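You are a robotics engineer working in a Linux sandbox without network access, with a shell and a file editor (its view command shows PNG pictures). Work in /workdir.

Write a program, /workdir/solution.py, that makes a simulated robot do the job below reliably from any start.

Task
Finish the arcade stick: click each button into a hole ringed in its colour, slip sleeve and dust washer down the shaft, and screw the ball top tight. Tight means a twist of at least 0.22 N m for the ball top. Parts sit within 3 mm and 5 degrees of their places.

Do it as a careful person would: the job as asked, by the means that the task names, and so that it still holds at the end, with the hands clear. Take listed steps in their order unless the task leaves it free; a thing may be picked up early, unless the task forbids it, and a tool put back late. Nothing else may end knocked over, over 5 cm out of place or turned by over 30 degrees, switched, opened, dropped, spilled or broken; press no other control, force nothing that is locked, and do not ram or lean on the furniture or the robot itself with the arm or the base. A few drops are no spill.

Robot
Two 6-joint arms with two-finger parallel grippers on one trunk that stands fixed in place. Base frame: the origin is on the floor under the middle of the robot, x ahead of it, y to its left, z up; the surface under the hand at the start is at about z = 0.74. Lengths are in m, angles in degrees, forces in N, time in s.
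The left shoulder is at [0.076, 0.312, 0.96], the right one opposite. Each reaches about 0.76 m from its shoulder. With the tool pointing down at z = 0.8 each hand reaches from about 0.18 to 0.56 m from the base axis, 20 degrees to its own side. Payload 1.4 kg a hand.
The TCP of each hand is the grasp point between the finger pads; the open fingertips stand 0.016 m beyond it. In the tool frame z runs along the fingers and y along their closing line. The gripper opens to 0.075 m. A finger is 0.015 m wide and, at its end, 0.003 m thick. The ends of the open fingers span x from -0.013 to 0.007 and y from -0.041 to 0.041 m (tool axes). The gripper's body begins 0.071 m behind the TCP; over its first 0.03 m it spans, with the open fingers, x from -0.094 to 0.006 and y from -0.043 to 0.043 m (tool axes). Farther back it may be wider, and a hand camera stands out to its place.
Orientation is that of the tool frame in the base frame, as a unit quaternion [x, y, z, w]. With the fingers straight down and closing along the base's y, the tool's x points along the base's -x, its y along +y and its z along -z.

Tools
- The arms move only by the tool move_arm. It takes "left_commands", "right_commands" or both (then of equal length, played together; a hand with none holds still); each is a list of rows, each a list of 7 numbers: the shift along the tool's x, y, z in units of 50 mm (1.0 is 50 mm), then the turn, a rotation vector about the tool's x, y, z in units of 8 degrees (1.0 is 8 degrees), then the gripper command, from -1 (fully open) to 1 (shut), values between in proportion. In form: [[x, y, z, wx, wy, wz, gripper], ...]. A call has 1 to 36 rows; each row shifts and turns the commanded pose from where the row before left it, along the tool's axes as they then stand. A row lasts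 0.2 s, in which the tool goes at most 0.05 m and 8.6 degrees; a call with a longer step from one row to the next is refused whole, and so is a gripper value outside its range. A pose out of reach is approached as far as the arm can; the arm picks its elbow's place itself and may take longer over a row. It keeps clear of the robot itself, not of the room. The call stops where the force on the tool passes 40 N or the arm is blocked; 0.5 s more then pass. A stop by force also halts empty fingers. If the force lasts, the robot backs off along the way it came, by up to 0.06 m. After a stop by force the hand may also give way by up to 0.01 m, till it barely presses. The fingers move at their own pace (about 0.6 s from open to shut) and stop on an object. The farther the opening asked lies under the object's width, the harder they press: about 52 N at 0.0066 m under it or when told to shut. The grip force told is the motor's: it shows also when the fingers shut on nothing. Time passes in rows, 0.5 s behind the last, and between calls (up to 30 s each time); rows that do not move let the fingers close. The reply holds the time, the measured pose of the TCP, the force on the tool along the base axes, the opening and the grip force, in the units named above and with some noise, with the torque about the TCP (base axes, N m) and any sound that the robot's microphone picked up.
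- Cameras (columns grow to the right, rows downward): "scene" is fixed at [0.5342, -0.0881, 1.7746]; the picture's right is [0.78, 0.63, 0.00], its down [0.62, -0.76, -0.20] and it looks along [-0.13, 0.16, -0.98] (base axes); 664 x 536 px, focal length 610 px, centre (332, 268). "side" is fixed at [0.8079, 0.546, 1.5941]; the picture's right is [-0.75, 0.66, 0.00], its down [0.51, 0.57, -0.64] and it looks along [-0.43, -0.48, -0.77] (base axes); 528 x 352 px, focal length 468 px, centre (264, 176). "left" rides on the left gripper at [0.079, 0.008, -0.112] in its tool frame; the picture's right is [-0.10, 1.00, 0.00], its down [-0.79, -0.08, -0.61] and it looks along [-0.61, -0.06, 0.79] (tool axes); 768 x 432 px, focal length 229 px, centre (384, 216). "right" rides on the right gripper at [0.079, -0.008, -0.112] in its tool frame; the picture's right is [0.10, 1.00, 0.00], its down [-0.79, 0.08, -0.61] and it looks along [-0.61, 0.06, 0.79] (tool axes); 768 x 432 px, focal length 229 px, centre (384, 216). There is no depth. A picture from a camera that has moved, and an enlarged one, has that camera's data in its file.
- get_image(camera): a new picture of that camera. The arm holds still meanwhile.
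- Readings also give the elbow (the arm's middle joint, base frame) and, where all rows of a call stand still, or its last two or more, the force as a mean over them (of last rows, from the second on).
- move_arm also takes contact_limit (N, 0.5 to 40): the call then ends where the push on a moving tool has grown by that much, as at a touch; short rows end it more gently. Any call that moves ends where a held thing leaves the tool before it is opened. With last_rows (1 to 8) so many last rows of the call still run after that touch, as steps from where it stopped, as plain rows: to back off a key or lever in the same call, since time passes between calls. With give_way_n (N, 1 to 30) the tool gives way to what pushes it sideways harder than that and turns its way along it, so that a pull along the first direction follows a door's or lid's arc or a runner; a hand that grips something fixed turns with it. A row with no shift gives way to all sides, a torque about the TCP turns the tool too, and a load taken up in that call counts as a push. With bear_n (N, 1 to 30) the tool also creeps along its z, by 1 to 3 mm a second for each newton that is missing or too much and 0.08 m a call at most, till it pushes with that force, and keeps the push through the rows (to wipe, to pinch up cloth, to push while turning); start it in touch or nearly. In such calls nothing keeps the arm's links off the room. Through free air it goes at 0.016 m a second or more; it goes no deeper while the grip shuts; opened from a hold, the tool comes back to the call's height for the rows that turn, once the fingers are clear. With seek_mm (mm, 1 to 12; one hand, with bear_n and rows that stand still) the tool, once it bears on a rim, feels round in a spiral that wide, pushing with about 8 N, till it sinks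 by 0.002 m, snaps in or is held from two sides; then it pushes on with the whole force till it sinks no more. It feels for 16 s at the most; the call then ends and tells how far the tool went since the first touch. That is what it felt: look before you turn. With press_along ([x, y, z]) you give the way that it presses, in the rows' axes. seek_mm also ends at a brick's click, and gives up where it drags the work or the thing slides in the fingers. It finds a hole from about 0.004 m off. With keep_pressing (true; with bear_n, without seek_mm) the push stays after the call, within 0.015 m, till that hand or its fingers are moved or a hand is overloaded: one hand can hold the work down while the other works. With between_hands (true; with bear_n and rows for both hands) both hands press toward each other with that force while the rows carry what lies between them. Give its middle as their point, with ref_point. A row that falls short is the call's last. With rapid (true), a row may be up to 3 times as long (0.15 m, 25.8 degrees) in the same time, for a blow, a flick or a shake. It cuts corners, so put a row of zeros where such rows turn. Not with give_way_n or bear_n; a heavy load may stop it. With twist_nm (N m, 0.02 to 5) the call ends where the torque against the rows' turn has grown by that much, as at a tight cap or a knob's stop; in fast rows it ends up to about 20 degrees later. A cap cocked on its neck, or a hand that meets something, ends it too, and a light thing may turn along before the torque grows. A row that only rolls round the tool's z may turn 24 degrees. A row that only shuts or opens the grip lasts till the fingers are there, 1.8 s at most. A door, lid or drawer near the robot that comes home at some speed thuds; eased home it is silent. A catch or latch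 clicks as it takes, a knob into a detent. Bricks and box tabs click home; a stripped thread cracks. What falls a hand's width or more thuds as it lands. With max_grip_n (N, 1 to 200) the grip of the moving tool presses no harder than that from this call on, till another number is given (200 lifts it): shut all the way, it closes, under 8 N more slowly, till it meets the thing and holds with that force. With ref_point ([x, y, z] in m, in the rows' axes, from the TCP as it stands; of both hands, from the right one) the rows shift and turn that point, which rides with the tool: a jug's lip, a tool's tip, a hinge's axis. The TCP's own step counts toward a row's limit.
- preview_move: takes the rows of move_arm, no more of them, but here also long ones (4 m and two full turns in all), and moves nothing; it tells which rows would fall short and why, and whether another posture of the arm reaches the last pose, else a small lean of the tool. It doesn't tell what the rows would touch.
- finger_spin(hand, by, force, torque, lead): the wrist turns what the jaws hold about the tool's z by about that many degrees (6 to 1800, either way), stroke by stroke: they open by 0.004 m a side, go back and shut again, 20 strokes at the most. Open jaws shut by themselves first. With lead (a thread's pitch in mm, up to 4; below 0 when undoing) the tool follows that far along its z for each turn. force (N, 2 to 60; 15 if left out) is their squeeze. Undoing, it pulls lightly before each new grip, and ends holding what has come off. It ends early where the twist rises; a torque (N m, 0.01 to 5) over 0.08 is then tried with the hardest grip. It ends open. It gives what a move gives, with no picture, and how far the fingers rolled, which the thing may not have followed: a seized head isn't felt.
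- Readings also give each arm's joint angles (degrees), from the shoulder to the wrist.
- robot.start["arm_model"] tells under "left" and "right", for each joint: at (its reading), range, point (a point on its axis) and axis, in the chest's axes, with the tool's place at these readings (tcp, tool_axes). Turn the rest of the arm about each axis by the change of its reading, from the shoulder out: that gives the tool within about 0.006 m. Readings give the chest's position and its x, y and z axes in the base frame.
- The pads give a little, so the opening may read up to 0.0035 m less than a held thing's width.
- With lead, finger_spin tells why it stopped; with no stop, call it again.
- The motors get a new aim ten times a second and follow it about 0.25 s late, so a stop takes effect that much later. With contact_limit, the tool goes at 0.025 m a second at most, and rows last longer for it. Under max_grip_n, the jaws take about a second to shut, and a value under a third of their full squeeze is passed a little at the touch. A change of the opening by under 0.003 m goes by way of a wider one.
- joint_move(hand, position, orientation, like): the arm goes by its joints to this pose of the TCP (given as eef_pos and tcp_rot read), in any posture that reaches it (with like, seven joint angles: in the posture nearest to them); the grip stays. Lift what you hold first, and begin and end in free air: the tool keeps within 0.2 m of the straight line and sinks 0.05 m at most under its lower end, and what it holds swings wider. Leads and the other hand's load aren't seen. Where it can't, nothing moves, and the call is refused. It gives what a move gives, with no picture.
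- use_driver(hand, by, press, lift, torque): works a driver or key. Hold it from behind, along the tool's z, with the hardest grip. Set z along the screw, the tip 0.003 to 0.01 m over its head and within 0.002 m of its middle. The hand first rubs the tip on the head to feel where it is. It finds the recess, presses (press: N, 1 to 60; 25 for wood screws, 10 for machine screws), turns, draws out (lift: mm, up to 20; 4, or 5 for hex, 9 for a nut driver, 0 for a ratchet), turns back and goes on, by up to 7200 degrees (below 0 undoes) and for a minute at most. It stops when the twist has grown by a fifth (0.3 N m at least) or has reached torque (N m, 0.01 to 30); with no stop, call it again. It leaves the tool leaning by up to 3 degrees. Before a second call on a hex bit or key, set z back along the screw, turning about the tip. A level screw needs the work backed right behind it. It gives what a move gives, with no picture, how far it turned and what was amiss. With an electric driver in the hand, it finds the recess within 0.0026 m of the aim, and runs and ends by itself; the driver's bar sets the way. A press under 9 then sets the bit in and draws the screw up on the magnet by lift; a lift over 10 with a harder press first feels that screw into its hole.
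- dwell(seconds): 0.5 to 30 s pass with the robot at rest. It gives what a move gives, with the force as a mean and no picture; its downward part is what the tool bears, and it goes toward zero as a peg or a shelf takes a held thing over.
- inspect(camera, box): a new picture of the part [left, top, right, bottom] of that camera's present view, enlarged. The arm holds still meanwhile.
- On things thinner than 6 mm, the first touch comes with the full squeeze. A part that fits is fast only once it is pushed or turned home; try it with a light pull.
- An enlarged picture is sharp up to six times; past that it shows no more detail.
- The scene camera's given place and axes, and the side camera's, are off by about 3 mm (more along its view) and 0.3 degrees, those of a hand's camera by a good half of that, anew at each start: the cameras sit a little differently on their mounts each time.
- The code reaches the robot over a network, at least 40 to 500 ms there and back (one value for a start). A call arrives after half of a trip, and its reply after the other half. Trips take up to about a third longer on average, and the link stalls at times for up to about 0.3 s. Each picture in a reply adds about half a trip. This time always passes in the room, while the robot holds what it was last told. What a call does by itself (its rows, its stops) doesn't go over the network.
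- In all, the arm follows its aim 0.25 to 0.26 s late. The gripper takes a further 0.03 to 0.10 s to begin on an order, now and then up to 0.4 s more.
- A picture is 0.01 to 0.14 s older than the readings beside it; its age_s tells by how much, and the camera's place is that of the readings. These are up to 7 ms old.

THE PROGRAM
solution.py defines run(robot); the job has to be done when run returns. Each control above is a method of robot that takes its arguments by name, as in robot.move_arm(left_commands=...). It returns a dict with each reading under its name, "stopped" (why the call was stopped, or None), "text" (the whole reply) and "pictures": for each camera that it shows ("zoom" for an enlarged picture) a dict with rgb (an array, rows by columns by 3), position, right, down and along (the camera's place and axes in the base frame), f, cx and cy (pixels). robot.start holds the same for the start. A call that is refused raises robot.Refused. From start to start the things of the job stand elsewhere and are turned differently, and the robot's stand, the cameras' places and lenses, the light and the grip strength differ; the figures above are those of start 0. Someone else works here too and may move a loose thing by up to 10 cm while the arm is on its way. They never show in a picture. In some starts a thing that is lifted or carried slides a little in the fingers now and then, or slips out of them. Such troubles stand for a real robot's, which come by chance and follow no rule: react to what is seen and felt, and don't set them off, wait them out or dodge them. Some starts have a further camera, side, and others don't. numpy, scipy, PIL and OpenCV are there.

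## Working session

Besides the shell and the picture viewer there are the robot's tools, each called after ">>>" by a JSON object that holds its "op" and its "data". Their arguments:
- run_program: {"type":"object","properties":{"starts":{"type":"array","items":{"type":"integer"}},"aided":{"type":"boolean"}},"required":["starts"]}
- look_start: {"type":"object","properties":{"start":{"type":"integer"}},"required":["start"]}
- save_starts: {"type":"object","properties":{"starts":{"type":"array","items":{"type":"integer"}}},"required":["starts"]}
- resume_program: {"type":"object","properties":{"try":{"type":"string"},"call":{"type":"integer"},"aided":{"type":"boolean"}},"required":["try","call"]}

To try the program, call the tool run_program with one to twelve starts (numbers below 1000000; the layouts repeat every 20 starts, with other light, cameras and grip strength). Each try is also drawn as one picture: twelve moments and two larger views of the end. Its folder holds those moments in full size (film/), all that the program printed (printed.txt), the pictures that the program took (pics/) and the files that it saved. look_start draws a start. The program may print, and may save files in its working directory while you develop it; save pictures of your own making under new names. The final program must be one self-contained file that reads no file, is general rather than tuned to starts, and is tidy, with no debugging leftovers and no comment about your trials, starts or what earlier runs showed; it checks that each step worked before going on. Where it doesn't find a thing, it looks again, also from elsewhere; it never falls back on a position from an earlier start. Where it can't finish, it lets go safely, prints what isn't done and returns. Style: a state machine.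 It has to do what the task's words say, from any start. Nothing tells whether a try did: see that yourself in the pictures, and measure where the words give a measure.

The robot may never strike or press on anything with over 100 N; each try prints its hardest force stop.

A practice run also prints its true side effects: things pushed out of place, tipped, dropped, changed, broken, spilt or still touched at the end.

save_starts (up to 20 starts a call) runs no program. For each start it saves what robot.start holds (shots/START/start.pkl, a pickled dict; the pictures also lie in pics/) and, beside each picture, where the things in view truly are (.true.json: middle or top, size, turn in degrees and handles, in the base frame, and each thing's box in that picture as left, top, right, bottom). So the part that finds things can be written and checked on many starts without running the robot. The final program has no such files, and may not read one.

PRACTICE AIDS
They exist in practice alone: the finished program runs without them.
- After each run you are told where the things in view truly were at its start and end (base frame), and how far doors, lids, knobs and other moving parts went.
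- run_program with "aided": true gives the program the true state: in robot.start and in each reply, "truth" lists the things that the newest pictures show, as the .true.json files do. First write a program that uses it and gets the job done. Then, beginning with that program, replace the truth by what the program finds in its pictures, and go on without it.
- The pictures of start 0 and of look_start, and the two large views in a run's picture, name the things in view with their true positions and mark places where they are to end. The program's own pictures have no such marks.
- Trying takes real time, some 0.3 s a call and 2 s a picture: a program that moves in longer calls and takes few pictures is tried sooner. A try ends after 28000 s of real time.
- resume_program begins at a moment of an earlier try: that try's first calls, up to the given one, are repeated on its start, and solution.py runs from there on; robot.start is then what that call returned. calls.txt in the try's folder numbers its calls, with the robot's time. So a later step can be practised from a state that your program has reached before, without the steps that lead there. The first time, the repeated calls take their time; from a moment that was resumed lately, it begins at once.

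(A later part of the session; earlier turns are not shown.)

View /tmp/a.png

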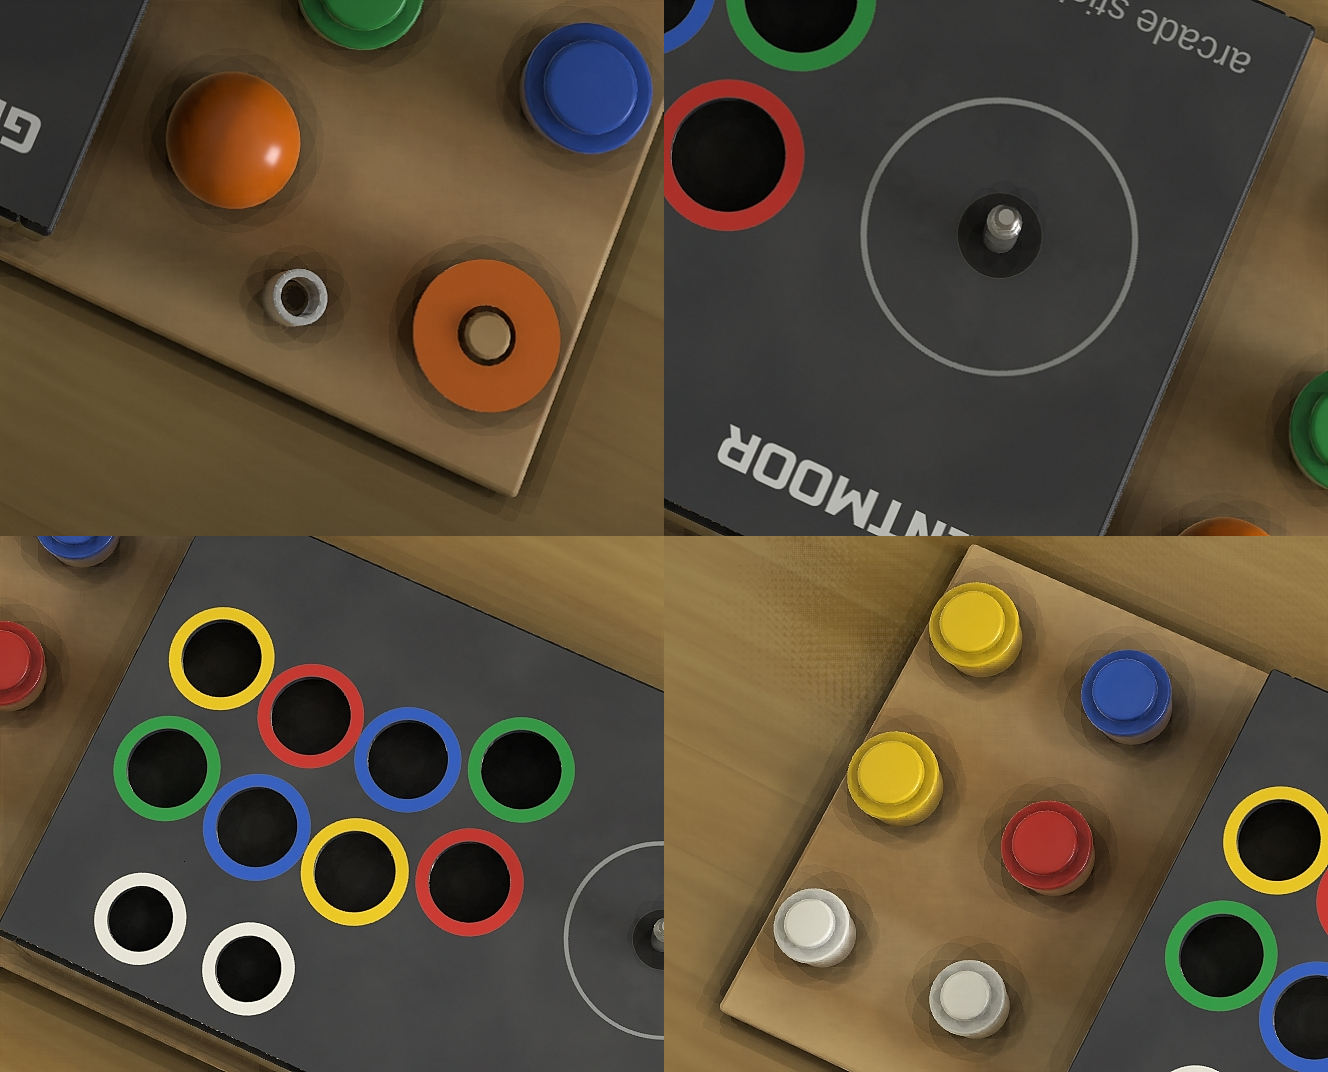

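View /tmp/b.png

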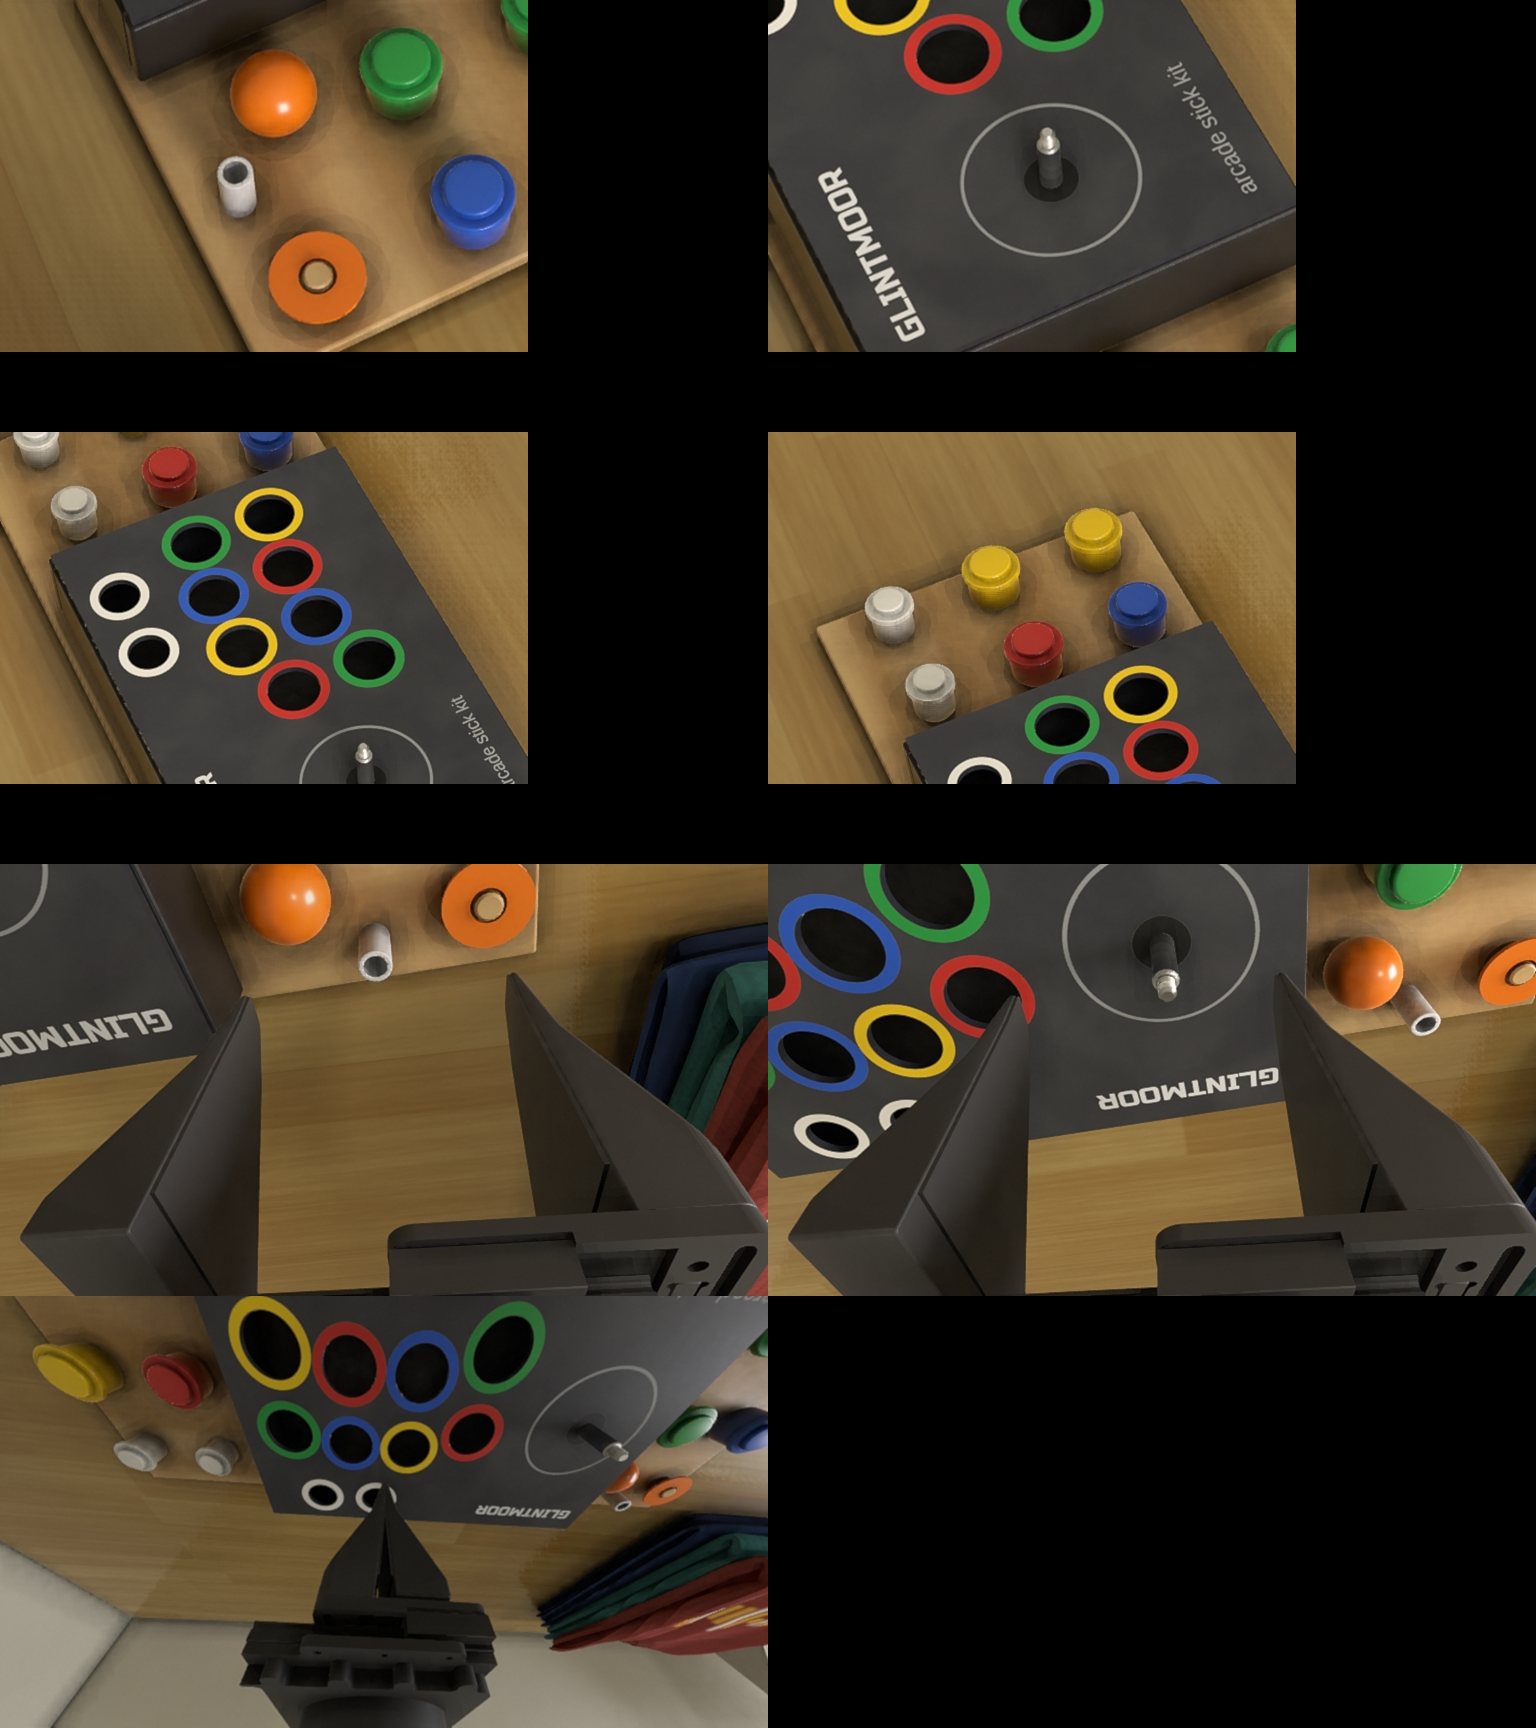

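```bash
cd /workdir; sed -n '/GO right \[ 0.481 -0.075/,+3p' runs/003_start2/printed.txt | head -8; cat > geo0.py <<'EOF'
import numpy as np, json, cv2, pickle
from PIL import Image
def load(f):
    c={k:np.array(v) for k,v in json.load(open(f+'.json')).items()}; c['rgb']=np.array(Image.open(f+'.png').convert('RGB')); return c
def ray(c,uv):
    uv=np.atleast_2d(uv); return (uv[:,:1]-c['cx'])/c['f']*c['right']+(uv[:,1:]-c['cy'])/c['f']*c['down']+c['along']
def hit(c,uv,z):
    d=ray(c,uv); return c['position']+d*((z-c['position'][2])/d[:,2:])
def tri(cs,uvs):
    A=np.zeros((3,3));b=np.zeros(3)
    for c,uv in zip(cs,uvs):
        d=ray(c,np.array(uv,float))[0];d/=np.linalg.norm(d);M=np.eye(3)-np.outer(d,d);A+=M;b+=M@c['position']
    return np.linalg.solve(A,b)
def ortho(c,z,cen,yaw,xr,yr,res):
    xs=np.arange(xr[0],xr[1],res);ys=np.arange(yr[0],yr[1],res)
    X,Y=np.meshgrid(xs,ys,indexing='ij');a=np.radians(yaw)
    P=np.stack([cen[0]+X*np.cos(a)-Y*np.sin(a),cen[1]+X*np.sin(a)+Y*np.cos(a),np.full(X.shape,z)],-1)-c['position']
    zz=P@c['along'];u=c['cx']+c['f']*(P@c['right'])/zz-.5;v=c['cy']+c['f']*(P@c['down'])/zz-.5
    return cv2.remap(c['rgb'],u.astype('f4'),v.astype('f4'),cv2.INTER_CUBIC)
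if __name__=='__main__':
    d='runs/003_start2/pics/'
    Z={i:load(d+'%03d_zoom'%i) for i in range(1,9)}
    print('shaft top',tri([Z[2],Z[6]],[(1005-664,217),(1047-768,132)]))
    print('circle',tri([Z[2],Z[6]],[(999-664,236),(1051-768,179)]))
    print('white',tri([Z[3],Z[7]],[(140,918-536),(119,596-432)]))
    print('yellow',tri([Z[3],Z[7]],[(221,658-536),(269,514-432)]))
    print('ball',tri([Z[1],Z[5]],[(233,140),(273,93)]))
    print('washer',tri([Z[1],Z[5]],[(486,335),(317,277)]))
    print('sleeve top',tri([Z[1],Z[5]],[(299,296),(235,172)]))
    for z in (0.794,):
      for k in (2,3):
        im=ortho(Z[k],z,(0.481,-0.025),1.7,(-.1,.1),(-.15,.15),.0002)
        g=im.max(2); m=(g>105).astype('u1')
        cs,h=cv2.findContours(m,cv2.RETR_CCOMP,cv2.CHAIN_APPROX_NONE)
        for c_,hh in zip(cs,h[0]):
            if hh[3]>=0 and len(c_)>200:
                e=cv2.fitEllipse(c_); print(k,'x %.1f y %.1f d %.1f %.1f'%(e[0][1]*.2-100,e[0][0]*.2-150,e[1][0]*.2,e[1][1]*.2), im[int(e[0][1]),int(e[0][0]+e[1][0]/2+8)])
    s=pickle.load(open('shots/2/start.pkl','rb'))
    print(s['arm_model'])
EOF
python3 geo0.py
```

```text
GO right [ 0.481 -0.075  0.85 ] [0. 1. 0. 0.]
time: 23.5
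left_eef_pos: [0.3661, 0.27, 0.8807]
left_tcp_rot: [0.0, 1.0, 0.006, 0.001]
GO right [ 0.481 -0.075  0.85 ] [0. 1. 0. 0.]
time: 25.3
left_eef_pos: [0.3661, 0.2701, 0.8807]
left_tcp_rot: [0.0, 1.0, 0.006, 0.001]
shaft top [0.472473   0.05546432 0.82404833]
circle [0.47244877 0.05554454 0.79005205]
white [ 0.55210908 -0.12028818  0.78817429]
yellow [ 0.45229082 -0.13991615  0.78981161]
ball [0.52283222 0.14810568 0.75447422]
washer [0.53748978 0.22810714 0.7508526 ]
sleeve top [0.55147712 0.17917469 0.76397007]
2 x 3.9 y 7.9 d 30.3 30.4 [163  45  39]
2 x -6.5 y 81.0 d 69.5 69.8 [68 67 65]
3 x 67.0 y -95.9 d 24.1 24.3 [231 228 215]
3 x 66.7 y -51.8 d 24.1 24.3 [232 229 215]
3 x 18.5 y -72.2 d 30.1 30.2 [ 55  96 190]
3 x 18.2 y -32.0 d 30.0 30.3 [236 201  37]
3 x 12.8 y -112.4 d 30.2 30.4 [ 53 155  70]
3 x 3.9 y 8.0 d 30.0 30.2 [191  54  47]
3 x -27.6 y -72.6 d 30.0 30.2 [196  57  49]
3 x -27.9 y -32.4 d 30.0 30.3 [ 54  95 187]
3 x -33.3 y -112.8 d 30.1 30.3 [230 195  37]
3 x -42.2 y 7.6 d 30.2 30.4 [ 52 150  68]
{'left': {'at': [-30.95, 5.17, 0.0, 98.88, 75.58, 90.65, -30.73], 'range': [[-148.0, 173.0], [-88.0, 118.0], [0.0, 0.0], [2.0, 175.0], [-88.0, 88.0], [2.0, 178.0], [-118.0, 118.0]], 'point': [[0.06, 0.3, -0.0409], [0.0772, 0.3103, 0.0], [0.0772, 0.3103, 0.0], [0.0976, 0.3225, 0.2629], [0.3139, 0.4522, 0.2617], [0.3482, 0.4728, 0.1879], [0.3143, 0.453, 0.1524]], 'axis': [[0.0, 0.0, -1.0], [-0.5143, 0.8576, 0.0], [0.0, 0.0, 0.0], [-0.5143, 0.8576, 0.0], [-0.5143, 0.8576, 0.0], [0.8576, 0.5143, 0.0065], [0.0003, -0.0131, 0.9999]], 'slides': [False, False, False, False, False, False, False], 'tcp': [0.2703, 0.4545, 0.0214], 'tool_axes': [[-1.0, -0.0038, 0.0002], [-0.0038, 0.9999, 0.0131], [-0.0003, 0.0131, -0.9999]]}, 'right': {'at': [-35.68, 5.42, 0.0, 88.02, 86.03, 90.69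, -35.64], 'range': [[-148.0, 173.0], [-88.0, 118.0], [0.0, 0.0], [2.0, 175.0], [-88.0, 88.0], [2.0, 178.0], [-118.0, 118.0]], 'point': [[0.06, -0.3, -0.0409], [0.0763, -0.3116, 0.0], [0.0763, -0.3116, 0.0], [0.0965, -0.3262, 0.2628], [0.2981, -0.4709, 0.308], [0.3307, -0.4944, 0.2344], [0.2986, -0.4719, 0.1987]], 'axis': [[0.0, 0.0, 1.0], [0.5833, 0.8123, 0.0], [0.0, 0.0, 0.0], [0.5833, 0.8123, 0.0], [0.5833, 0.8123, 0.0], [-0.8122, 0.5833, -0.0093], [0.0005, -0.0152, -0.9999]], 'slides': [False, False, False, False, False, False, False], 'tcp': [0.2547, -0.4738, 0.0677], 'tool_axes': [[-1.0, 0.0008, -0.0005], [0.0008, 0.9999, -0.0152], [0.0005, -0.0152, -0.9999]]}}
```

```bash
cd /workdir; cat > lib0.py <<'EOF'
import numpy as np, pickle, time
from scipy.spatial.transform import Rotation as Rot
J=[0,1,3,4,5,6]
def T(R,p):
    M=np.eye(4);M[:3,:3]=R;M[:3,3]=p;return M
def inv(M): return T(M[:3,:3].T,-M[:3,:3].T@M[:3,3])
def rv(w): return Rot.from_rotvec(w).as_matrix()
def lg(R): return Rot.from_matrix(R).as_rotvec()
def orth(R):
    u,_,v=np.linalg.svd(R);return u@v
def camT(c): return T(orth(np.array([c['right'],c['down'],c['along']]).T),c['position'])
def tool(az,lean):
    az,lean=np.radians([az,lean]);z=np.array([np.sin(lean)*np.cos(az),np.sin(lean)*np.sin(az),-np.cos(lean)]);y=np.array([-np.sin(az),np.cos(az),0])
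    return np.array([np.cross(y,z),y,z]).T
class Kin:
    def __init__(s,start,h):
        m=start['arm_model'][h];o=np.array(start['chest position']);A=orth(np.array(start['chest axes']).T)
        s.at=np.radians(m['at'])[J];s.pt=np.array(m['point'])[J]@A.T+o;s.ax=np.array(m['axis'])[J]@A.T;s.ax/=np.linalg.norm(s.ax,axis=1)[:,None]
        s.T0=T(A@orth(np.array(m['tool_axes']).T),A@m['tcp']+o);s.lim=np.radians(m['range'])[J]
        s.cam=inv(s.T0)@camT(start['pictures'][h])
    def fk(s,q,full=False):
        M=np.eye(4);P=[];A=[]
        for a,p,d in zip(s.ax,s.pt,q-s.at):
            P.append(M[:3,:3]@p+M[:3,3]);A.append(M[:3,:3]@a)
            R=rv(a*d);M=M@T(R,p-R@p)
        M=M@s.T0
        if not full: return M
        P=np.array(P);A=np.array(A)
        return M,np.vstack([np.cross(A,M[:3,3]-P).T,A.T]),P,A
    def ik(s,G,q):
        q=np.array(q,float)
        for i in range(60):
            M,Jc,_,_=s.fk(q,True);e=np.r_[G[:3,3]-M[:3,3],lg(G[:3,:3]@M[:3,:3].T)]
            if np.abs(e).max()<1e-6: break
            q=q+np.clip(np.linalg.solve(Jc.T@Jc+1e-6*np.eye(6),Jc.T@e),-.2,.2)
        return q
def pose(r,h): return T(Rot.from_quat(r[h+'_tcp_rot']).as_matrix(),r[h+'_eef_pos'])
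def joints(r,h): return np.radians(r[h+'_joint angles'])[J]
class Rig:
    def __init__(s,robot):
        s.r=robot;s.log=[dict(kind='start',r=robot.start)];s.last=robot.start
        s.cmd={h:pose(robot.start,h) for h in('left','right')};s.g={'left':-1,'right':-1}
        s.kin={h:Kin(robot.start,h) for h in('left','right')} if 'arm_model' in robot.start else None
    def rows(s,A,B,g,step=0.03,ang=7,n=None):
        n=n or int(max(np.linalg.norm(B[:3,3]-A[:3,3])/step,np.degrees(np.linalg.norm(lg(A[:3,:3].T@B[:3,:3])))/ang))+1
        w=lg(A[:3,:3].T@B[:3,:3])/n;R=A[:3,:3];o=[]
        for i in range(n):
            o.append([float(x) for x in np.r_[R.T@(B[:3,3]-A[:3,3])/n/0.05,np.degrees(w)/8,g]]);R=R@rv(w)
        return o
    def go(s,h,G,g=None,hold=1,step=0.03,ang=7,tag='',n=None,**kw):
        if g is not None: s.g[h]=g
        g=s.g[h];t=time.time()
        r=s.r.move_arm(**{h+'_commands':s.rows(s.cmd[h],G,g,step,ang,n)+[[0,0,0,0,0,0,g]]*hold},**kw);s.cmd[h]=G.copy();s.last=r
        s.log.append(dict(kind='move',h=h,cmd=G.copy(),r=r,tag=tag,wall=time.time()-t));s.show(h,r,tag);return r
    def show(s,h,r,tag=''):
        P=pose(r,h);G=s.cmd[h]
        extra=[l for l in r['text'].split('\n') if not l.startswith(('left_','right_','chest','time')) and 'allow a turn' not in l]
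        print('%6.1f %s %-8s cmd'%(r['time'],h[0],tag),np.round(G[:3,3]*1000,1),'err',np.round((P[:3,3]-G[:3,3])*1000,1),np.round(np.degrees(lg(P[:3,:3]@G[:3,:3].T)),1),'F',r[h+'_contact_force'],'w',r[h+'_grip_width'],r[h+'_finger_force'],np.round(np.degrees(joints(r,h))),r['stopped'] or '',extra or '')
    def pic(s,h,box=None,tag=''):
        t=time.time()
        r=s.r.get_image(camera=h) if box is None else s.r.inspect(camera=h,box=[int(b) for b in box])
        c=r['pictures'][h if box is None else 'zoom']
        s.log.append(dict(kind='pic',h=h,c=c,last=s.last,tag=tag,zoom=box is not None,wall=time.time()-t,truth=r.get('truth')));return c
    def save(s): pickle.dump(s.log,open('log.pkl','wb'))
EOF
cat > solution.py <<'EOF'
import sys;sys.path.insert(0,'/workdir')
from lib0 import *
def run(robot):
    g=Rig(robot)
    try: main(g,robot)
    finally: g.save()
def main(g,robot):
    tr={t['name']:t for t in robot.start['truth']};case=np.array(tr['arcade stick case']['centre']);case[2]=0.798
    base={'left':np.array([.06,.3]),'right':np.array([.06,-.3])}
    def P(h,off,lean,daz=0):
        p=case+np.array(off)/1000;d=p[:2]-base[h]
        return T(tool(np.degrees(np.arctan2(d[1],d[0]))+daz,lean),p)
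    for h,sg in(('right',-1),('left',1)):
        home=g.cmd[h].copy()
        g.go(h,P(h,[0,sg*150,110],20),g=0);g.pic(h)
        for off,lean,daz in(([0,-50,80],20,0),([20,-20,50],30,0),([60,-70,50],30,0),([-30,-70,40],20,0),([-30,-70,40],20,30),([-30,-70,40],20,-30),([0,0,70],15,0),([0,80,80],30,0),([0,sg*190,70],10,0),([0,sg*190,15],10,0),([60,sg*250,15],20,0),([-60,sg*250,15],20,0),([-60,sg*190,60],0,0),([0,-30,60],25,0)):
            g.go(h,P(h,off,lean,daz),hold=2);g.pic(h)
        G=g.cmd[h].copy()
        for ax in range(3):
            for d in [1]*5+[-1]*10+[1]*5:
                G=G.copy();G[ax,3]+=d*0.001;g.go(h,G,hold=0,tag='ax%d'%ax)
            g.pic(h)
        r=robot.dwell(seconds=2);g.show(h,r,'dwell')
        g.go(h,P(h,[0,sg*150,110],20))
        g.go(h,home)
EOF
```

```text
(no output)
```

>>> {"op": "run_program", "data": {"starts": [8], "aided": true}}

```text
start 8: the program ran to its end; ended at 214 s after 192 calls; force stops 0; side effects: none; picture: runs/004_start8/film.png
truly, at the start (base frame, m): arcade stick case middle [0.426, -0.006, 0.79], turned -94.0 degrees; shaft sleeve middle [0.518, 0.193, 0.761], turned 86.0 degrees; dust washer middle [0.51, 0.243, 0.76], turned 86.0 degrees; red arcade button middle [0.411, -0.195, 0.762], turned 86.0 degrees; green arcade button middle [0.373, 0.188, 0.762], turned 86.0 degrees; yellow arcade button middle [0.343, -0.255, 0.762], turned 86.0 degrees; blue arcade button middle [0.442, 0.248, 0.762], turned 86.0 degrees; blue arcade button middle [0.347, -0.191, 0.762], turned 86.0 degrees; red arcade button middle [0.378, 0.252, 0.762], turned 86.0 degrees; green arcade button middle [0.437, 0.184, 0.762], turned 86.0 degrees; yellow arcade button middle [0.407,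 -0.259, 0.762], turned 86.0 degrees; white arcade button middle [0.473, -0.2, 0.762], turned 86.0 degrees; white arcade button middle [0.469, -0.264, 0.762], turned 86.0 degrees; ball top middle [0.486, 0.165, 0.764], turned 86.0 degrees; kit board middle [0.426, -0.006, 0.751], turned -94.0 degrees; frame bar middle [0.52, 0.669, 0.749], turned -180.0 degrees
truly, at the end (base frame, m): arcade stick case middle [0.426, -0.006, 0.79], turned -94.0 degrees; shaft sleeve middle [0.518, 0.193, 0.761], turned 86.0 degrees; dust washer middle [0.51, 0.243, 0.76], turned 86.0 degrees; red arcade button middle [0.411, -0.195, 0.762], turned 86.0 degrees; green arcade button middle [0.373, 0.188, 0.762], turned 86.0 degrees; yellow arcade button middle [0.343, -0.255, 0.762], turned 86.0 degrees; blue arcade button middle [0.442, 0.248, 0.762], turned 86.0 degrees; blue arcade button middle [0.347, -0.191, 0.762], turned 86.0 degrees; red arcade button middle [0.378, 0.252, 0.762], turned 86.0 degrees; green arcade button middle [0.437, 0.184, 0.762], turned 86.0 degrees; yellow arcade button middle [0.407, -0.259, 0.762], turned 86.0 degrees; white arcade button middle [0.473, -0.2, 0.762], turned 86.0 degrees; white arcade button middle [0.469, -0.264, 0.762], turned 86.0 degrees; ball top middle [0.486, 0.165, 0.764], turned 86.0 degrees; red t-shirt middle [0.627, 0.453, 0.809], its own corners (two of the hem, then the upper outer ends) [[0.785, 0.494, 0.798], [0.783, 0.403, 0.8], [0.68, 0.352, 0.809], [0.684, 0.552, 0.808]], the middle of its top edge [0.807, 0.449, 0.785], 28% lying open; teal t-shirt middle [0.627, 0.453, 0.789], its own corners (two of the hem, then the upper outer ends) [[0.785, 0.494, 0.786], [0.783, 0.403, 0.787], [0.68, 0.352, 0.788], [0.684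, 0.552, 0.788]], the middle of its top edge [0.81, 0.449, 0.781], 29% lying open
 193.2 l ax2      cmd [426. -36. 860.] err [41.4 29.9  9.3] [ -1.5  -2.8 -21.8] F [0.7, 0.2, 0.0] w 0.0382 0.0 [ 35.  42.  74.  39.  78. -27.]  
 194.4 l ax2      cmd [426. -36. 859.] err [40.7 29.2 10. ] [ -1.6  -2.9 -22. ] F [4.9, -3.3, 0.3] w 0.0382 0.2 [ 35.  42.  75.  38.  78. -27.]  
 195.4 l ax2      cmd [426. -36. 858.] err [41.2 29.9 10.4] [ -1.5  -2.8 -21.8] F [0.5, -1.5, -0.1] w 0.0382 0.1 [ 35.  42.  75.  38.  78. -27.]  
 196.4 l ax2      cmd [426. -36. 857.] err [41.7 29.6 11.4] [ -1.5  -3.1 -21.9] F [0.0, 0.1, 0.0] w 0.0382 0.1 [ 35.  42.  75.  38.  78. -27.]  
 197.4 l ax2      cmd [426. -36. 856.] err [42.  29.8 12.3] [ -1.6  -3.  -21.9] F [1.0, 0.2, 0.8] w 0.0382 0.1 [ 35.  42.  75.  38.  78. -27.]  
 198.4 l ax2      cmd [426. -36. 855.] err [42.4 29.6 13.2] [ -1.6  -3.2 -21.8] F [0.2, -0.1, 0.8] w 0.0382 0.0 [ 35.  42.  75.  38.  78. -27.]  
 199.4 l ax2      cmd [426. -36. 854.] err [42.5 29.3 13.4] [ -1.6  -3.2 -21.8] F [0.2, 0.2, 1.4] w 0.0382 0.0 [ 35.  42.  75.  38.  78. -27.]  
 200.4 l ax2      cmd [426. -36. 853.] err [42.5 29.2 13.9] [ -1.7  -3.2 -21.8] F [0.8, 0.8, 0.2] w 0.0382 0.1 [ 35.  42.  75.  38.  78. -27.]  
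 201.4 l ax2      cmd [426. -36. 854.] err [42.5 29.2 12.9] [ -1.7  -3.2 -21.8] F [-0.6, -0.7, 2.2] w 0.0382 0.0 [ 35.  42.  75.  38.  78. -27.]  
 202.4 l ax2      cmd [426. -36. 855.] err [43.  29.8 12. ] [ -1.7  -3.2 -21.8] F [-0.3, -0.2, 0.6] w 0.0382 0.1 [ 35.  42.  75.  38.  78. -27.]  
 203.3 l ax2      cmd [426. -36. 856.] err [42.7 29.8 10.9] [ -1.6  -3.2 -21.8] F [-1.0, 0.1, -0.2] w 0.0382 0.2 [ 35.  42.  75.  38.  78. -27.]  
 204.3 l ax2      cmd [426. -36. 857.] err [42.5 29.9 10. ] [ -1.6  -3.2 -21.8] F [0.5, 0.4, -0.8] w 0.0382 0.1 [ 35.  42.  75.  38.  78. -27.]  
 205.3 l ax2      cmd [426. -36. 858.] err [42.7 30.1  9.8] [ -1.6  -3.2 -21.8] F [0.5, -0.4, 0.4] w 0.0382 0.0 [ 35.  42.  75.  38.  78. -27.]  
 208.6 l dwell    cmd [426. -36. 858.] err [42.7 30.2  9.7] [ -1.6  -3.2 -21.8] F [-1.0, -0.3, 0.4] w 0.0382 0.1 [ 35.  42.  75.  38.  78. -27.]  
 211.0 l          cmd [426. 144. 908.] err [106.3  17.6   8.2] [ -1.6  -3.1 -22.1] F [-1.5, -0.8, 0.0] w 0.0382 0.0 [ 15.  40.  65.  54.  79. -28.]  
 213.8 l          cmd [265.1 461.6 981.9] err [245.9 -51.8 -24.3] [ -3.8  -9.7 -29.1] F [-0.5, 0.0, 0.1] w 0.0382 0.1 [-13.  51.  35.  86.  83. -41.]  ['left hand out of reach, approached as far as the arm can: row 10 (row 10: joint 4 at its end (1 is at the shoulder); short by 0.028 m and 2.0 degrees)']
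```

```bash
cd /workdir; cut -c1-190 runs/004_start8/printed.txt | head -80
```

```text
   1.9 r          cmd [ 426. -156.  908.] err [1.4 0.7 3.2] [-0.1 -0.5 -0.2] F [0.0, 0.3, 1.6] w 0.038 0.1 [22. 19. 98. 43. 90.  0.]  
   4.3 r          cmd [426. -56. 878.] err [ 0.6 -1.7 -0.1] [-0.1 -0.  -0.2] F [-2.6, -0.8, 0.2] w 0.038 0.2 [34. 31. 89. 41. 90.  0.]  
   6.4 r          cmd [446. -26. 848.] err [ 1.8 -1.8  0.7] [ 0.  -0.1 -0.2] F [1.9, 1.0, 0.4] w 0.038 0.0 [35. 32. 96. 22. 90. -0.]  
   8.6 r          cmd [486. -76. 848.] err [0.9 0.1 0.4] [-0.  -0.6  0.2] F [-0.9, -0.5, -0.4] w 0.038 0.0 [28. 34. 94. 22. 90. -0.]  
  11.2 r          cmd [396. -76. 838.] err [ 1.3  0.4 -2.3] [0.1 0.  0.1] F [-0.9, -0.1, 0.6] w 0.038 0.0 [ 34.  27. 104.  28.  90.  -0.]  
  13.8 r          cmd [396. -76. 838.] err [-0.2 -0.3  0.4] [-0.1 -0.3 -0.4] F [-1.3, -0.7, -0.4] w 0.038 0.1 [ 33.  28. 103.  32.  80. -29.]  
  17.3 r          cmd [396. -76. 838.] err [-0.6 -0.4  0.5] [ 0.3 -0.   0.4] F [-0.3, -1.5, -0.9] w 0.038 0.0 [ 35.  28. 103.  32. 100.  29.]  
  20.1 r          cmd [426.  -6. 868.] err [ 0.7 -1.2  0.1] [-0.2 -0.3 -0.4] F [-0.5, -0.4, -0.5] w 0.038 0.1 [39. 43. 70. 52. 90.  0.]  
  22.4 r          cmd [426.  74. 878.] err [-0.4 -2.3 -3.8] [-0.5  0.6 -0.1] F [-0.2, -0.2, 0.5] w 0.038 0.0 [46. 42. 74. 35. 90.  0.]  
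  26.0 r          cmd [ 426. -196.  868.] err [ 0.6  0.6 -0.5] [-0.   0.2  0.1] F [0.6, 0.7, 0.0] w 0.038 0.2 [16. 28. 94. 48. 90.  0.]  
  28.1 r          cmd [ 426. -196.  813.] err [1.5 0.1 3.1] [ 0.  -0.2 -0.1] F [0.8, 0.5, 0.9] w 0.038 0.0 [ 16.  32. 100.  37.  90.   0.]  
  30.3 r          cmd [ 486. -256.  813.] err [-0.8 -0.8  0.7] [-0.3  0.   0.2] F [-0.8, -0.3, 0.1] w 0.038 0.1 [ 6. 34. 99. 27. 90. -0.]  
  32.9 r          cmd [ 366. -256.  813.] err [-0.1 -0.9 -2.1] [ 0.1  0.3 -0.1] F [0.9, 0.3, -0.4] w 0.038 0.0 [  8.  13. 132.  16.  90.   0.]  
  35.4 r          cmd [ 366. -196.  858.] err [ 0.3 -2.2  0.7] [ 0.1 -0.3 -0.1] F [-0.2, -0.4, 0.6] w 0.038 0.0 [ 18.  25. 102.  53.  90.  -0.]  
  38.2 r          cmd [426. -36. 858.] err [-1.2 -1.8  1.7] [ 0.3  0.1 -0.3] F [-0.8, 0.1, -0.1] w 0.038 0.0 [36. 30. 95. 30. 90.  0.]  
  39.6 r ax0      cmd [427. -36. 858.] err [-1.5 -1.8  0.7] [ 0.3  0.1 -0.2] F [-1.0, -0.7, -0.2] w 0.038 0.1 [36. 30. 95. 30. 90.  0.]  
  40.6 r ax0      cmd [428. -36. 858.] err [-0.7 -1.2  0.8] [ 0.3 -0.  -0.2] F [-0.8, -0.2, -0.2] w 0.038 0.0 [36. 31. 95. 30. 90.  0.]  
  41.6 r ax0      cmd [429. -36. 858.] err [-0.5 -0.4  0.6] [ 0.4 -0.1 -0.2] F [-0.8, 0.3, -0.3] w 0.038 0.0 [36. 31. 94. 30. 90.  0.]  
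  42.6 r ax0      cmd [430. -36. 858.] err [-0.9 -0.9 -0.3] [ 0.2 -0.1 -0.1] F [-1.4, -0.6, -0.1] w 0.038 0.0 [35. 31. 94. 30. 90. -0.]  
  43.6 r ax0      cmd [431. -36. 858.] err [-0.5 -0.1  0.8] [ 0.3 -0.2 -0.1] F [-0.6, 0.4, -0.6] w 0.038 0.1 [35. 31. 94. 30. 90. -0.]  
  44.6 r ax0      cmd [430. -36. 858.] err [-0.4  0.7  1.1] [ 0.4 -0.3  0.1] F [1.7, 1.9, -0.7] w 0.038 0.1 [36. 31. 94. 30. 90. -0.]  
  45.6 r ax0      cmd [429. -36. 858.] err [-0.7 -0.5 -0.9] [ 0.2  0.1 -0.1] F [0.9, 0.4, 0.1] w 0.038 0.0 [36. 31. 94. 30. 90. -0.]  
  46.6 r ax0      cmd [428. -36. 858.] err [ 0.2 -0.5 -1. ] [ 0.2  0.1 -0.1] F [0.3, -0.1, -0.4] w 0.038 0.0 [36. 31. 94. 30. 90. -0.]  
  47.6 r ax0      cmd [427. -36. 858.] err [-0.5 -0.9 -2. ] [0.1 0.3 0. ] F [2.6, 0.9, -0.2] w 0.038 0.1 [36. 31. 94. 30. 90. -0.]  
  48.6 r ax0      cmd [426. -36. 858.] err [-0.9 -1.4 -2.8] [-0.1  0.4 -0. ] F [0.4, 0.6, -0.5] w 0.038 0.1 [36. 31. 95. 30. 90. -0.]  
  49.6 r ax0      cmd [425. -36. 858.] err [-0.6 -0.7 -3.5] [-0.1  0.4 -0. ] F [1.2, 1.3, 0.3] w 0.038 0.0 [36. 31. 95. 29. 90.  0.]  
  50.6 r ax0      cmd [424. -36. 858.] err [ 0.1 -0.3 -2.8] [0.1 0.3 0.1] F [1.6, 0.2, -0.4] w 0.038 0.0 [36. 31. 95. 29. 90.  0.]  
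  51.6 r ax0      cmd [423. -36. 858.] err [-0.2 -0.1 -2.2] [-0.   0.2  0. ] F [3.1, 1.9, 0.0] w 0.038 0.0 [36. 31. 95. 29. 90.  0.]  
  52.6 r ax0      cmd [422. -36. 858.] err [ 0.1  0.1 -2.8] [-0.   0.3  0. ] F [0.5, 1.9, 0.3] w 0.038 0.2 [36. 31. 95. 29. 90.  0.]  
  53.6 r ax0      cmd [421. -36. 858.] err [ 0.5 -0.8 -4. ] [-0.1  0.4 -0. ] F [2.1, 0.9, 0.3] w 0.038 0.2 [36. 30. 96. 29. 90.  0.]  
  54.6 r ax0      cmd [422. -36. 858.] err [-0.5 -0.9 -4.1] [-0.1  0.5 -0. ] F [-0.3, 0.0, -0.4] w 0.038 0.2 [36. 30. 96. 29. 90.  0.]  
  55.6 r ax0      cmd [423. -36. 858.] err [-1.3 -1.5 -4.1] [-0.1  0.5 -0. ] F [-0.4, 0.3, -0.8] w 0.038 0.1 [36. 30. 96. 29. 90.  0.]  
  56.6 r ax0      cmd [424. -36. 858.] err [-1.3 -1.6 -3.6] [-0.   0.4 -0.1] F [-0.5, -0.5, -1.6] w 0.038 0.1 [36. 30. 96. 29. 90.  0.]  
  57.6 r ax0      cmd [425. -36. 858.] err [-0.6 -0.7 -1.8] [ 0.1  0.2 -0.1] F [-3.0, -1.7, -0.8] w 0.038 0.0 [36. 30. 95. 29. 90.  0.]  
  58.6 r ax0      cmd [426. -36. 858.] err [-0.7  0.1 -0.5] [ 0.2 -0.1 -0.1] F [-0.2, -1.0, -0.7] w 0.038 0.1 [36. 30. 95. 29. 90.  0.]  
  60.0 r ax1      cmd [426. -35. 858.] err [0.1 0.3 0.5] [ 0.4 -0.2 -0.2] F [-0.2, -0.1, 0.2] w 0.038 0.1 [36. 31. 95. 29. 90.  0.]  
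  61.0 r ax1      cmd [426. -34. 858.] err [-0.1 -0.4  0.5] [ 0.4 -0.3 -0. ] F [-0.3, -0.7, -0.1] w 0.038 0.0 [36. 31. 95. 29. 90.  0.]  
  62.0 r ax1      cmd [426. -33. 858.] err [ 0.4 -0.4  0.8] [ 0.4 -0.3 -0. ] F [-0.9, -0.4, 0.1] w 0.038 0.1 [36. 31. 94. 29. 90.  0.]  
  63.0 r ax1      cmd [426. -32. 858.] err [ 0.9 -2.   1.3] [ 0.5 -0.3 -0.2] F [1.9, 0.8, 0.0] w 0.038 0.1 [36. 31. 94. 29. 90.  0.]  
  64.0 r ax1      cmd [426. -31. 858.] err [ 1.  -1.3  1.5] [ 0.4 -0.3 -0. ] F [-1.4, 0.0, -0.5] w 0.038 0.0 [36. 31. 94. 30. 90.  0.]  
  65.0 r ax1      cmd [426. -32. 858.] err [ 1.2 -0.7  1.6] [ 0.4 -0.4 -0.1] F [-0.4, -0.2, 0.7] w 0.038 0.0 [36. 31. 94. 30. 90.  0.]  
  66.0 r ax1      cmd [426. -33. 858.] err [1.3 0.3 1.6] [ 0.4 -0.2 -0.1] F [-0.2, 0.2, 0.2] w 0.038 0.0 [36. 31. 94. 30. 90.  0.]  
  67.0 r ax1      cmd [426. -34. 858.] err [ 0.9 -0.   0.8] [ 0.3 -0.2 -0.1] F [0.7, 1.1, -0.8] w 0.038 0.1 [36. 31. 94. 30. 90.  0.]  
  68.0 r ax1      cmd [426. -35. 858.] err [0.6 1.2 0.6] [ 0.3 -0.2 -0.1] F [0.4, 0.7, 1.2] w 0.038 0.1 [36. 31. 94. 30. 90.  0.]  
  69.0 r ax1      cmd [426. -36. 858.] err [-1.   0.1 -1.9] [ 0.   0.1 -0.1] F [1.5, 0.2, 0.9] w 0.038 0.1 [36. 31. 95. 30. 90.  0.]  
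  70.0 r ax1      cmd [426. -37. 858.] err [-1.   1.1 -2. ] [ 0.   0.1 -0.1] F [0.4, 0.5, -0.1] w 0.038 0.1 [36. 31. 95. 30. 90.  0.]  
  71.0 r ax1      cmd [426. -38. 858.] err [-1.2  0.2 -2.2] [-0.1  0.2 -0.1] F [0.2, 1.0, -0.1] w 0.038 0.1 [36. 31. 95. 30. 90.  0.]  
  72.0 r ax1      cmd [426. -39. 858.] err [-0.6  0.3 -2.1] [-0.   0.1 -0.3] F [0.7, 1.1, -0.7] w 0.038 0.1 [36. 31. 95. 30. 90. -0.]  
  73.0 r ax1      cmd [426. -40. 858.] err [-0.6  0.4 -2.9] [-0.1  0.2 -0.1] F [1.6, 1.3, 1.3] w 0.038 0.1 [36. 31. 95. 29. 90. -0.]  
  74.0 r ax1      cmd [426. -41. 858.] err [ 0.1  0.3 -3. ] [-0.2  0.1 -0.3] F [0.7, 1.1, 0.1] w 0.038 0.1 [35. 31. 95. 29. 90. -0.]  
  75.0 r ax1      cmd [426. -40. 858.] err [-0.3 -0.3 -3.1] [-0.2  0.2 -0.2] F [1.2, 1.4, -0.1] w 0.038 0.1 [35. 31. 95. 29. 90. -0.]  
  76.0 r ax1      cmd [426. -39. 858.] err [-0.9 -0.1 -2.4] [-0.2  0.  -0. ] F [0.7, -0.2, -1.9] w 0.038 0.0 [36. 31. 95. 29. 90. -0.]  
  77.0 r ax1      cmd [426. -38. 858.] err [-0.8 -1.4 -2.9] [-0.2  0.  -0. ] F [-0.8, 0.1, -0.2] w 0.038 0.2 [36. 31. 95. 29. 90. -0.]  
  78.0 r ax1      cmd [426. -37. 858.] err [ 0.4 -0.6 -1.1] [-0.  -0.1 -0. ] F [1.7, 0.3, -1.1] w 0.038 0.0 [36. 31. 95. 29. 90. -0.]  
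  79.0 r ax1      cmd [426. -36. 858.] err [ 0.2 -1.1 -1. ] [ 0.1 -0.1 -0. ] F [0.4, -2.3, -0.4] w 0.038 0.0 [36. 31. 95. 29. 90. -0.]  
  80.4 r ax2      cmd [426. -36. 859.] err [ 0.4 -1.3 -1.9] [ 0.1 -0.1 -0. ] F [-0.5, -0.9, -0.6] w 0.038 0.1 [36. 31. 95. 29. 90. -0.]  
  81.4 r ax2      cmd [426. -36. 860.] err [ 0.4 -1.4 -2.1] [-0.1 -0.  -0. ] F [-0.5, -0.3, -0.6] w 0.038 0.1 [36. 31. 95. 30. 90. -0.]  
  82.4 r ax2      cmd [426. -36. 861.] err [-0.1 -1.5 -3.3] [-0.1  0.1 -0. ] F [0.0, 0.1, -0.4] w 0.038 0.0 [36. 31. 95. 30. 90. -0.]  
  83.4 r ax2      cmd [426. -36. 862.] err [-0.1 -1.5 -4.3] [-0.1  0.1 -0. ] F [-0.6, 0.0, -0.4] w 0.038 0.1 [36. 31. 95. 30. 90. -0.]  
  84.4 r ax2      cmd [426. -36. 863.] err [-0.6 -1.8 -4.6] [-0.1  0.2 -0. ] F [0.7, -0.7, -0.2] w 0.038 0.0 [36. 31. 95. 30. 90. -0.]  
  85.4 r ax2      cmd [426. -36. 862.] err [-0.6 -1.7 -3.7] [-0.1  0.2 -0. ] F [-0.7, -0.2, -0.3] w 0.038 0.2 [36. 31. 95. 30. 90. -0.]  
  86.4 r ax2      cmd [426. -36. 861.] err [-0.6 -1.6 -2.7] [-0.1  0.2 -0. ] F [-0.5, 0.1, -0.6] w 0.038 0.1 [36. 31. 95. 30. 90. -0.]  
  87.4 r ax2      cmd [426. -36. 860.] err [-0.2 -1.5 -1.5] [-0.1  0.1 -0. ] F [0.8, -0.7, -0.1] w 0.038 0.0 [36. 31. 95. 30. 90. -0.]  
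  88.4 r ax2      cmd [426. -36. 859.] err [-0.4 -1.1 -0.9] [-0.1  0.1 -0. ] F [1.3, 0.7, 1.0] w 0.038 0.1 [36. 31. 95. 30. 90.  0.]  
  89.4 r ax2      cmd [426. -36. 858.] err [-0.2 -0.9  0.4] [ 0.1 -0.1 -0. ] F [3.2, 2.5, 0.1] w 0.038 0.1 [36. 31. 95. 30. 90.  0.]  
  90.4 r ax2      cmd [426. -36. 857.] err [ 0.4 -1.   1.1] [ 0.1 -0.1 -0.1] F [-0.1, 0.0, 0.1] w 0.038 0.1 [36. 31. 95. 30. 90. -0.]  
  91.4 r ax2      cmd [426. -36. 856.] err [ 0.9 -0.3  2.4] [ 0.1 -0.2 -0.1] F [3.5, 1.2, 0.0] w 0.038 0.0 [36. 31. 95. 29. 90. -0.]  
  92.4 r ax2      cmd [426. -36. 855.] err [ 0.8 -0.3  2.1] [ 0.1 -0.2 -0. ] F [0.3, 0.7, 1.2] w 0.038 0.0 [36. 31. 95. 29. 90.  0.]  
  93.4 r ax2      cmd [426. -36. 854.] err [ 1.  -0.2  3.1] [ 0.2 -0.3  0. ] F [-0.4, -1.0, 0.8] w 0.038 0.1 [36. 31. 95. 29. 90.  0.]  
  94.4 r ax2      cmd [426. -36. 853.] err [ 0.7 -0.8  2.9] [ 0.1 -0.2 -0.1] F [-0.2, 0.5, 0.2] w 0.038 0.1 [36. 31. 95. 29. 90. -0.]  
  95.4 r ax2      cmd [426. -36. 854.] err [ 0.8 -1.1  1.9] [ 0.1 -0.2 -0.1] F [-0.5, -0.4, -0.5] w 0.038 0.0 [36. 31. 95. 29. 90. -0.]  
  96.4 r ax2      cmd [426. -36. 855.] err [ 0.6 -0.8  1.1] [ 0.1 -0.2 -0.1] F [0.6, 0.4, -0.1] w 0.038 0.0 [36. 31. 95. 29. 90. -0.]  
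  97.4 r ax2      cmd [426. -36. 856.] err [ 0.5 -1.   0.4] [ 0.1 -0.2 -0.1] F [-2.1, -0.7, -0.1] w 0.038 0.1 [36. 31. 95. 29. 90. -0.]  
  98.4 r ax2      cmd [426. -36. 857.] err [ 0.6 -1.8 -0.6] [ 0.1 -0.1 -0.1] F [-0.3, -0.5, -0.1] w 0.038 0.1 [36. 31. 95. 29. 90. -0.]  
  99.4 r ax2      cmd [426. -36. 858.] err [ 0.6 -1.8 -1.6] [ 0.1 -0.1 -0.1] F [-0.4, -0.7, -0.3] w 0.038 0.0 [36. 31. 95. 29. 90. -0.]  
 102.7 r dwell    cmd [426. -36. 858.] err [ 0.7 -1.7 -1.5] [ 0.1 -0.2 -0.1] F [-1.6, -0.7, -1.1] w 0.038 0.0 [36. 31. 95. 29. 90. -0.]  
 104.7 r          cmd [ 426. -156.  908.] err [ 0.6 -0.1 -2.4] [-0.1 -0.2 -0.1] F [0.5, 0.1, 0.1] w 0.038 0.1 [22. 20. 99. 42. 90.  0.]  
 106.7 r          cmd [ 316.4 -104.1  982.5] err [ 1.4 -2.9  0.1] [-0.3 -0.  -0.1] F [-0.7, -0.1, -0.8] w 0.038 0.0 [33. 19. 81. 80. 90. 33.]  
 110.3 l          cmd [426. 144. 908.] err [-0.8  1.1  1.7] [-0.1  0.  -0.1] F [-1.5, 1.1, -0.7] w 0.0382 0.1 [23. 20. 97. 43. 90. -0.]  
 112.7 l          cmd [426. -56. 878.] err [ 0.4 44.7  8.1] [-0.2 -0.2  4.6] F [-0.9, 1.6, -0.6] w 0.0382 0.1 [40. 40. 72. 48. 90.  1.]  ['left hand out of reach, approached as far as the ar
```

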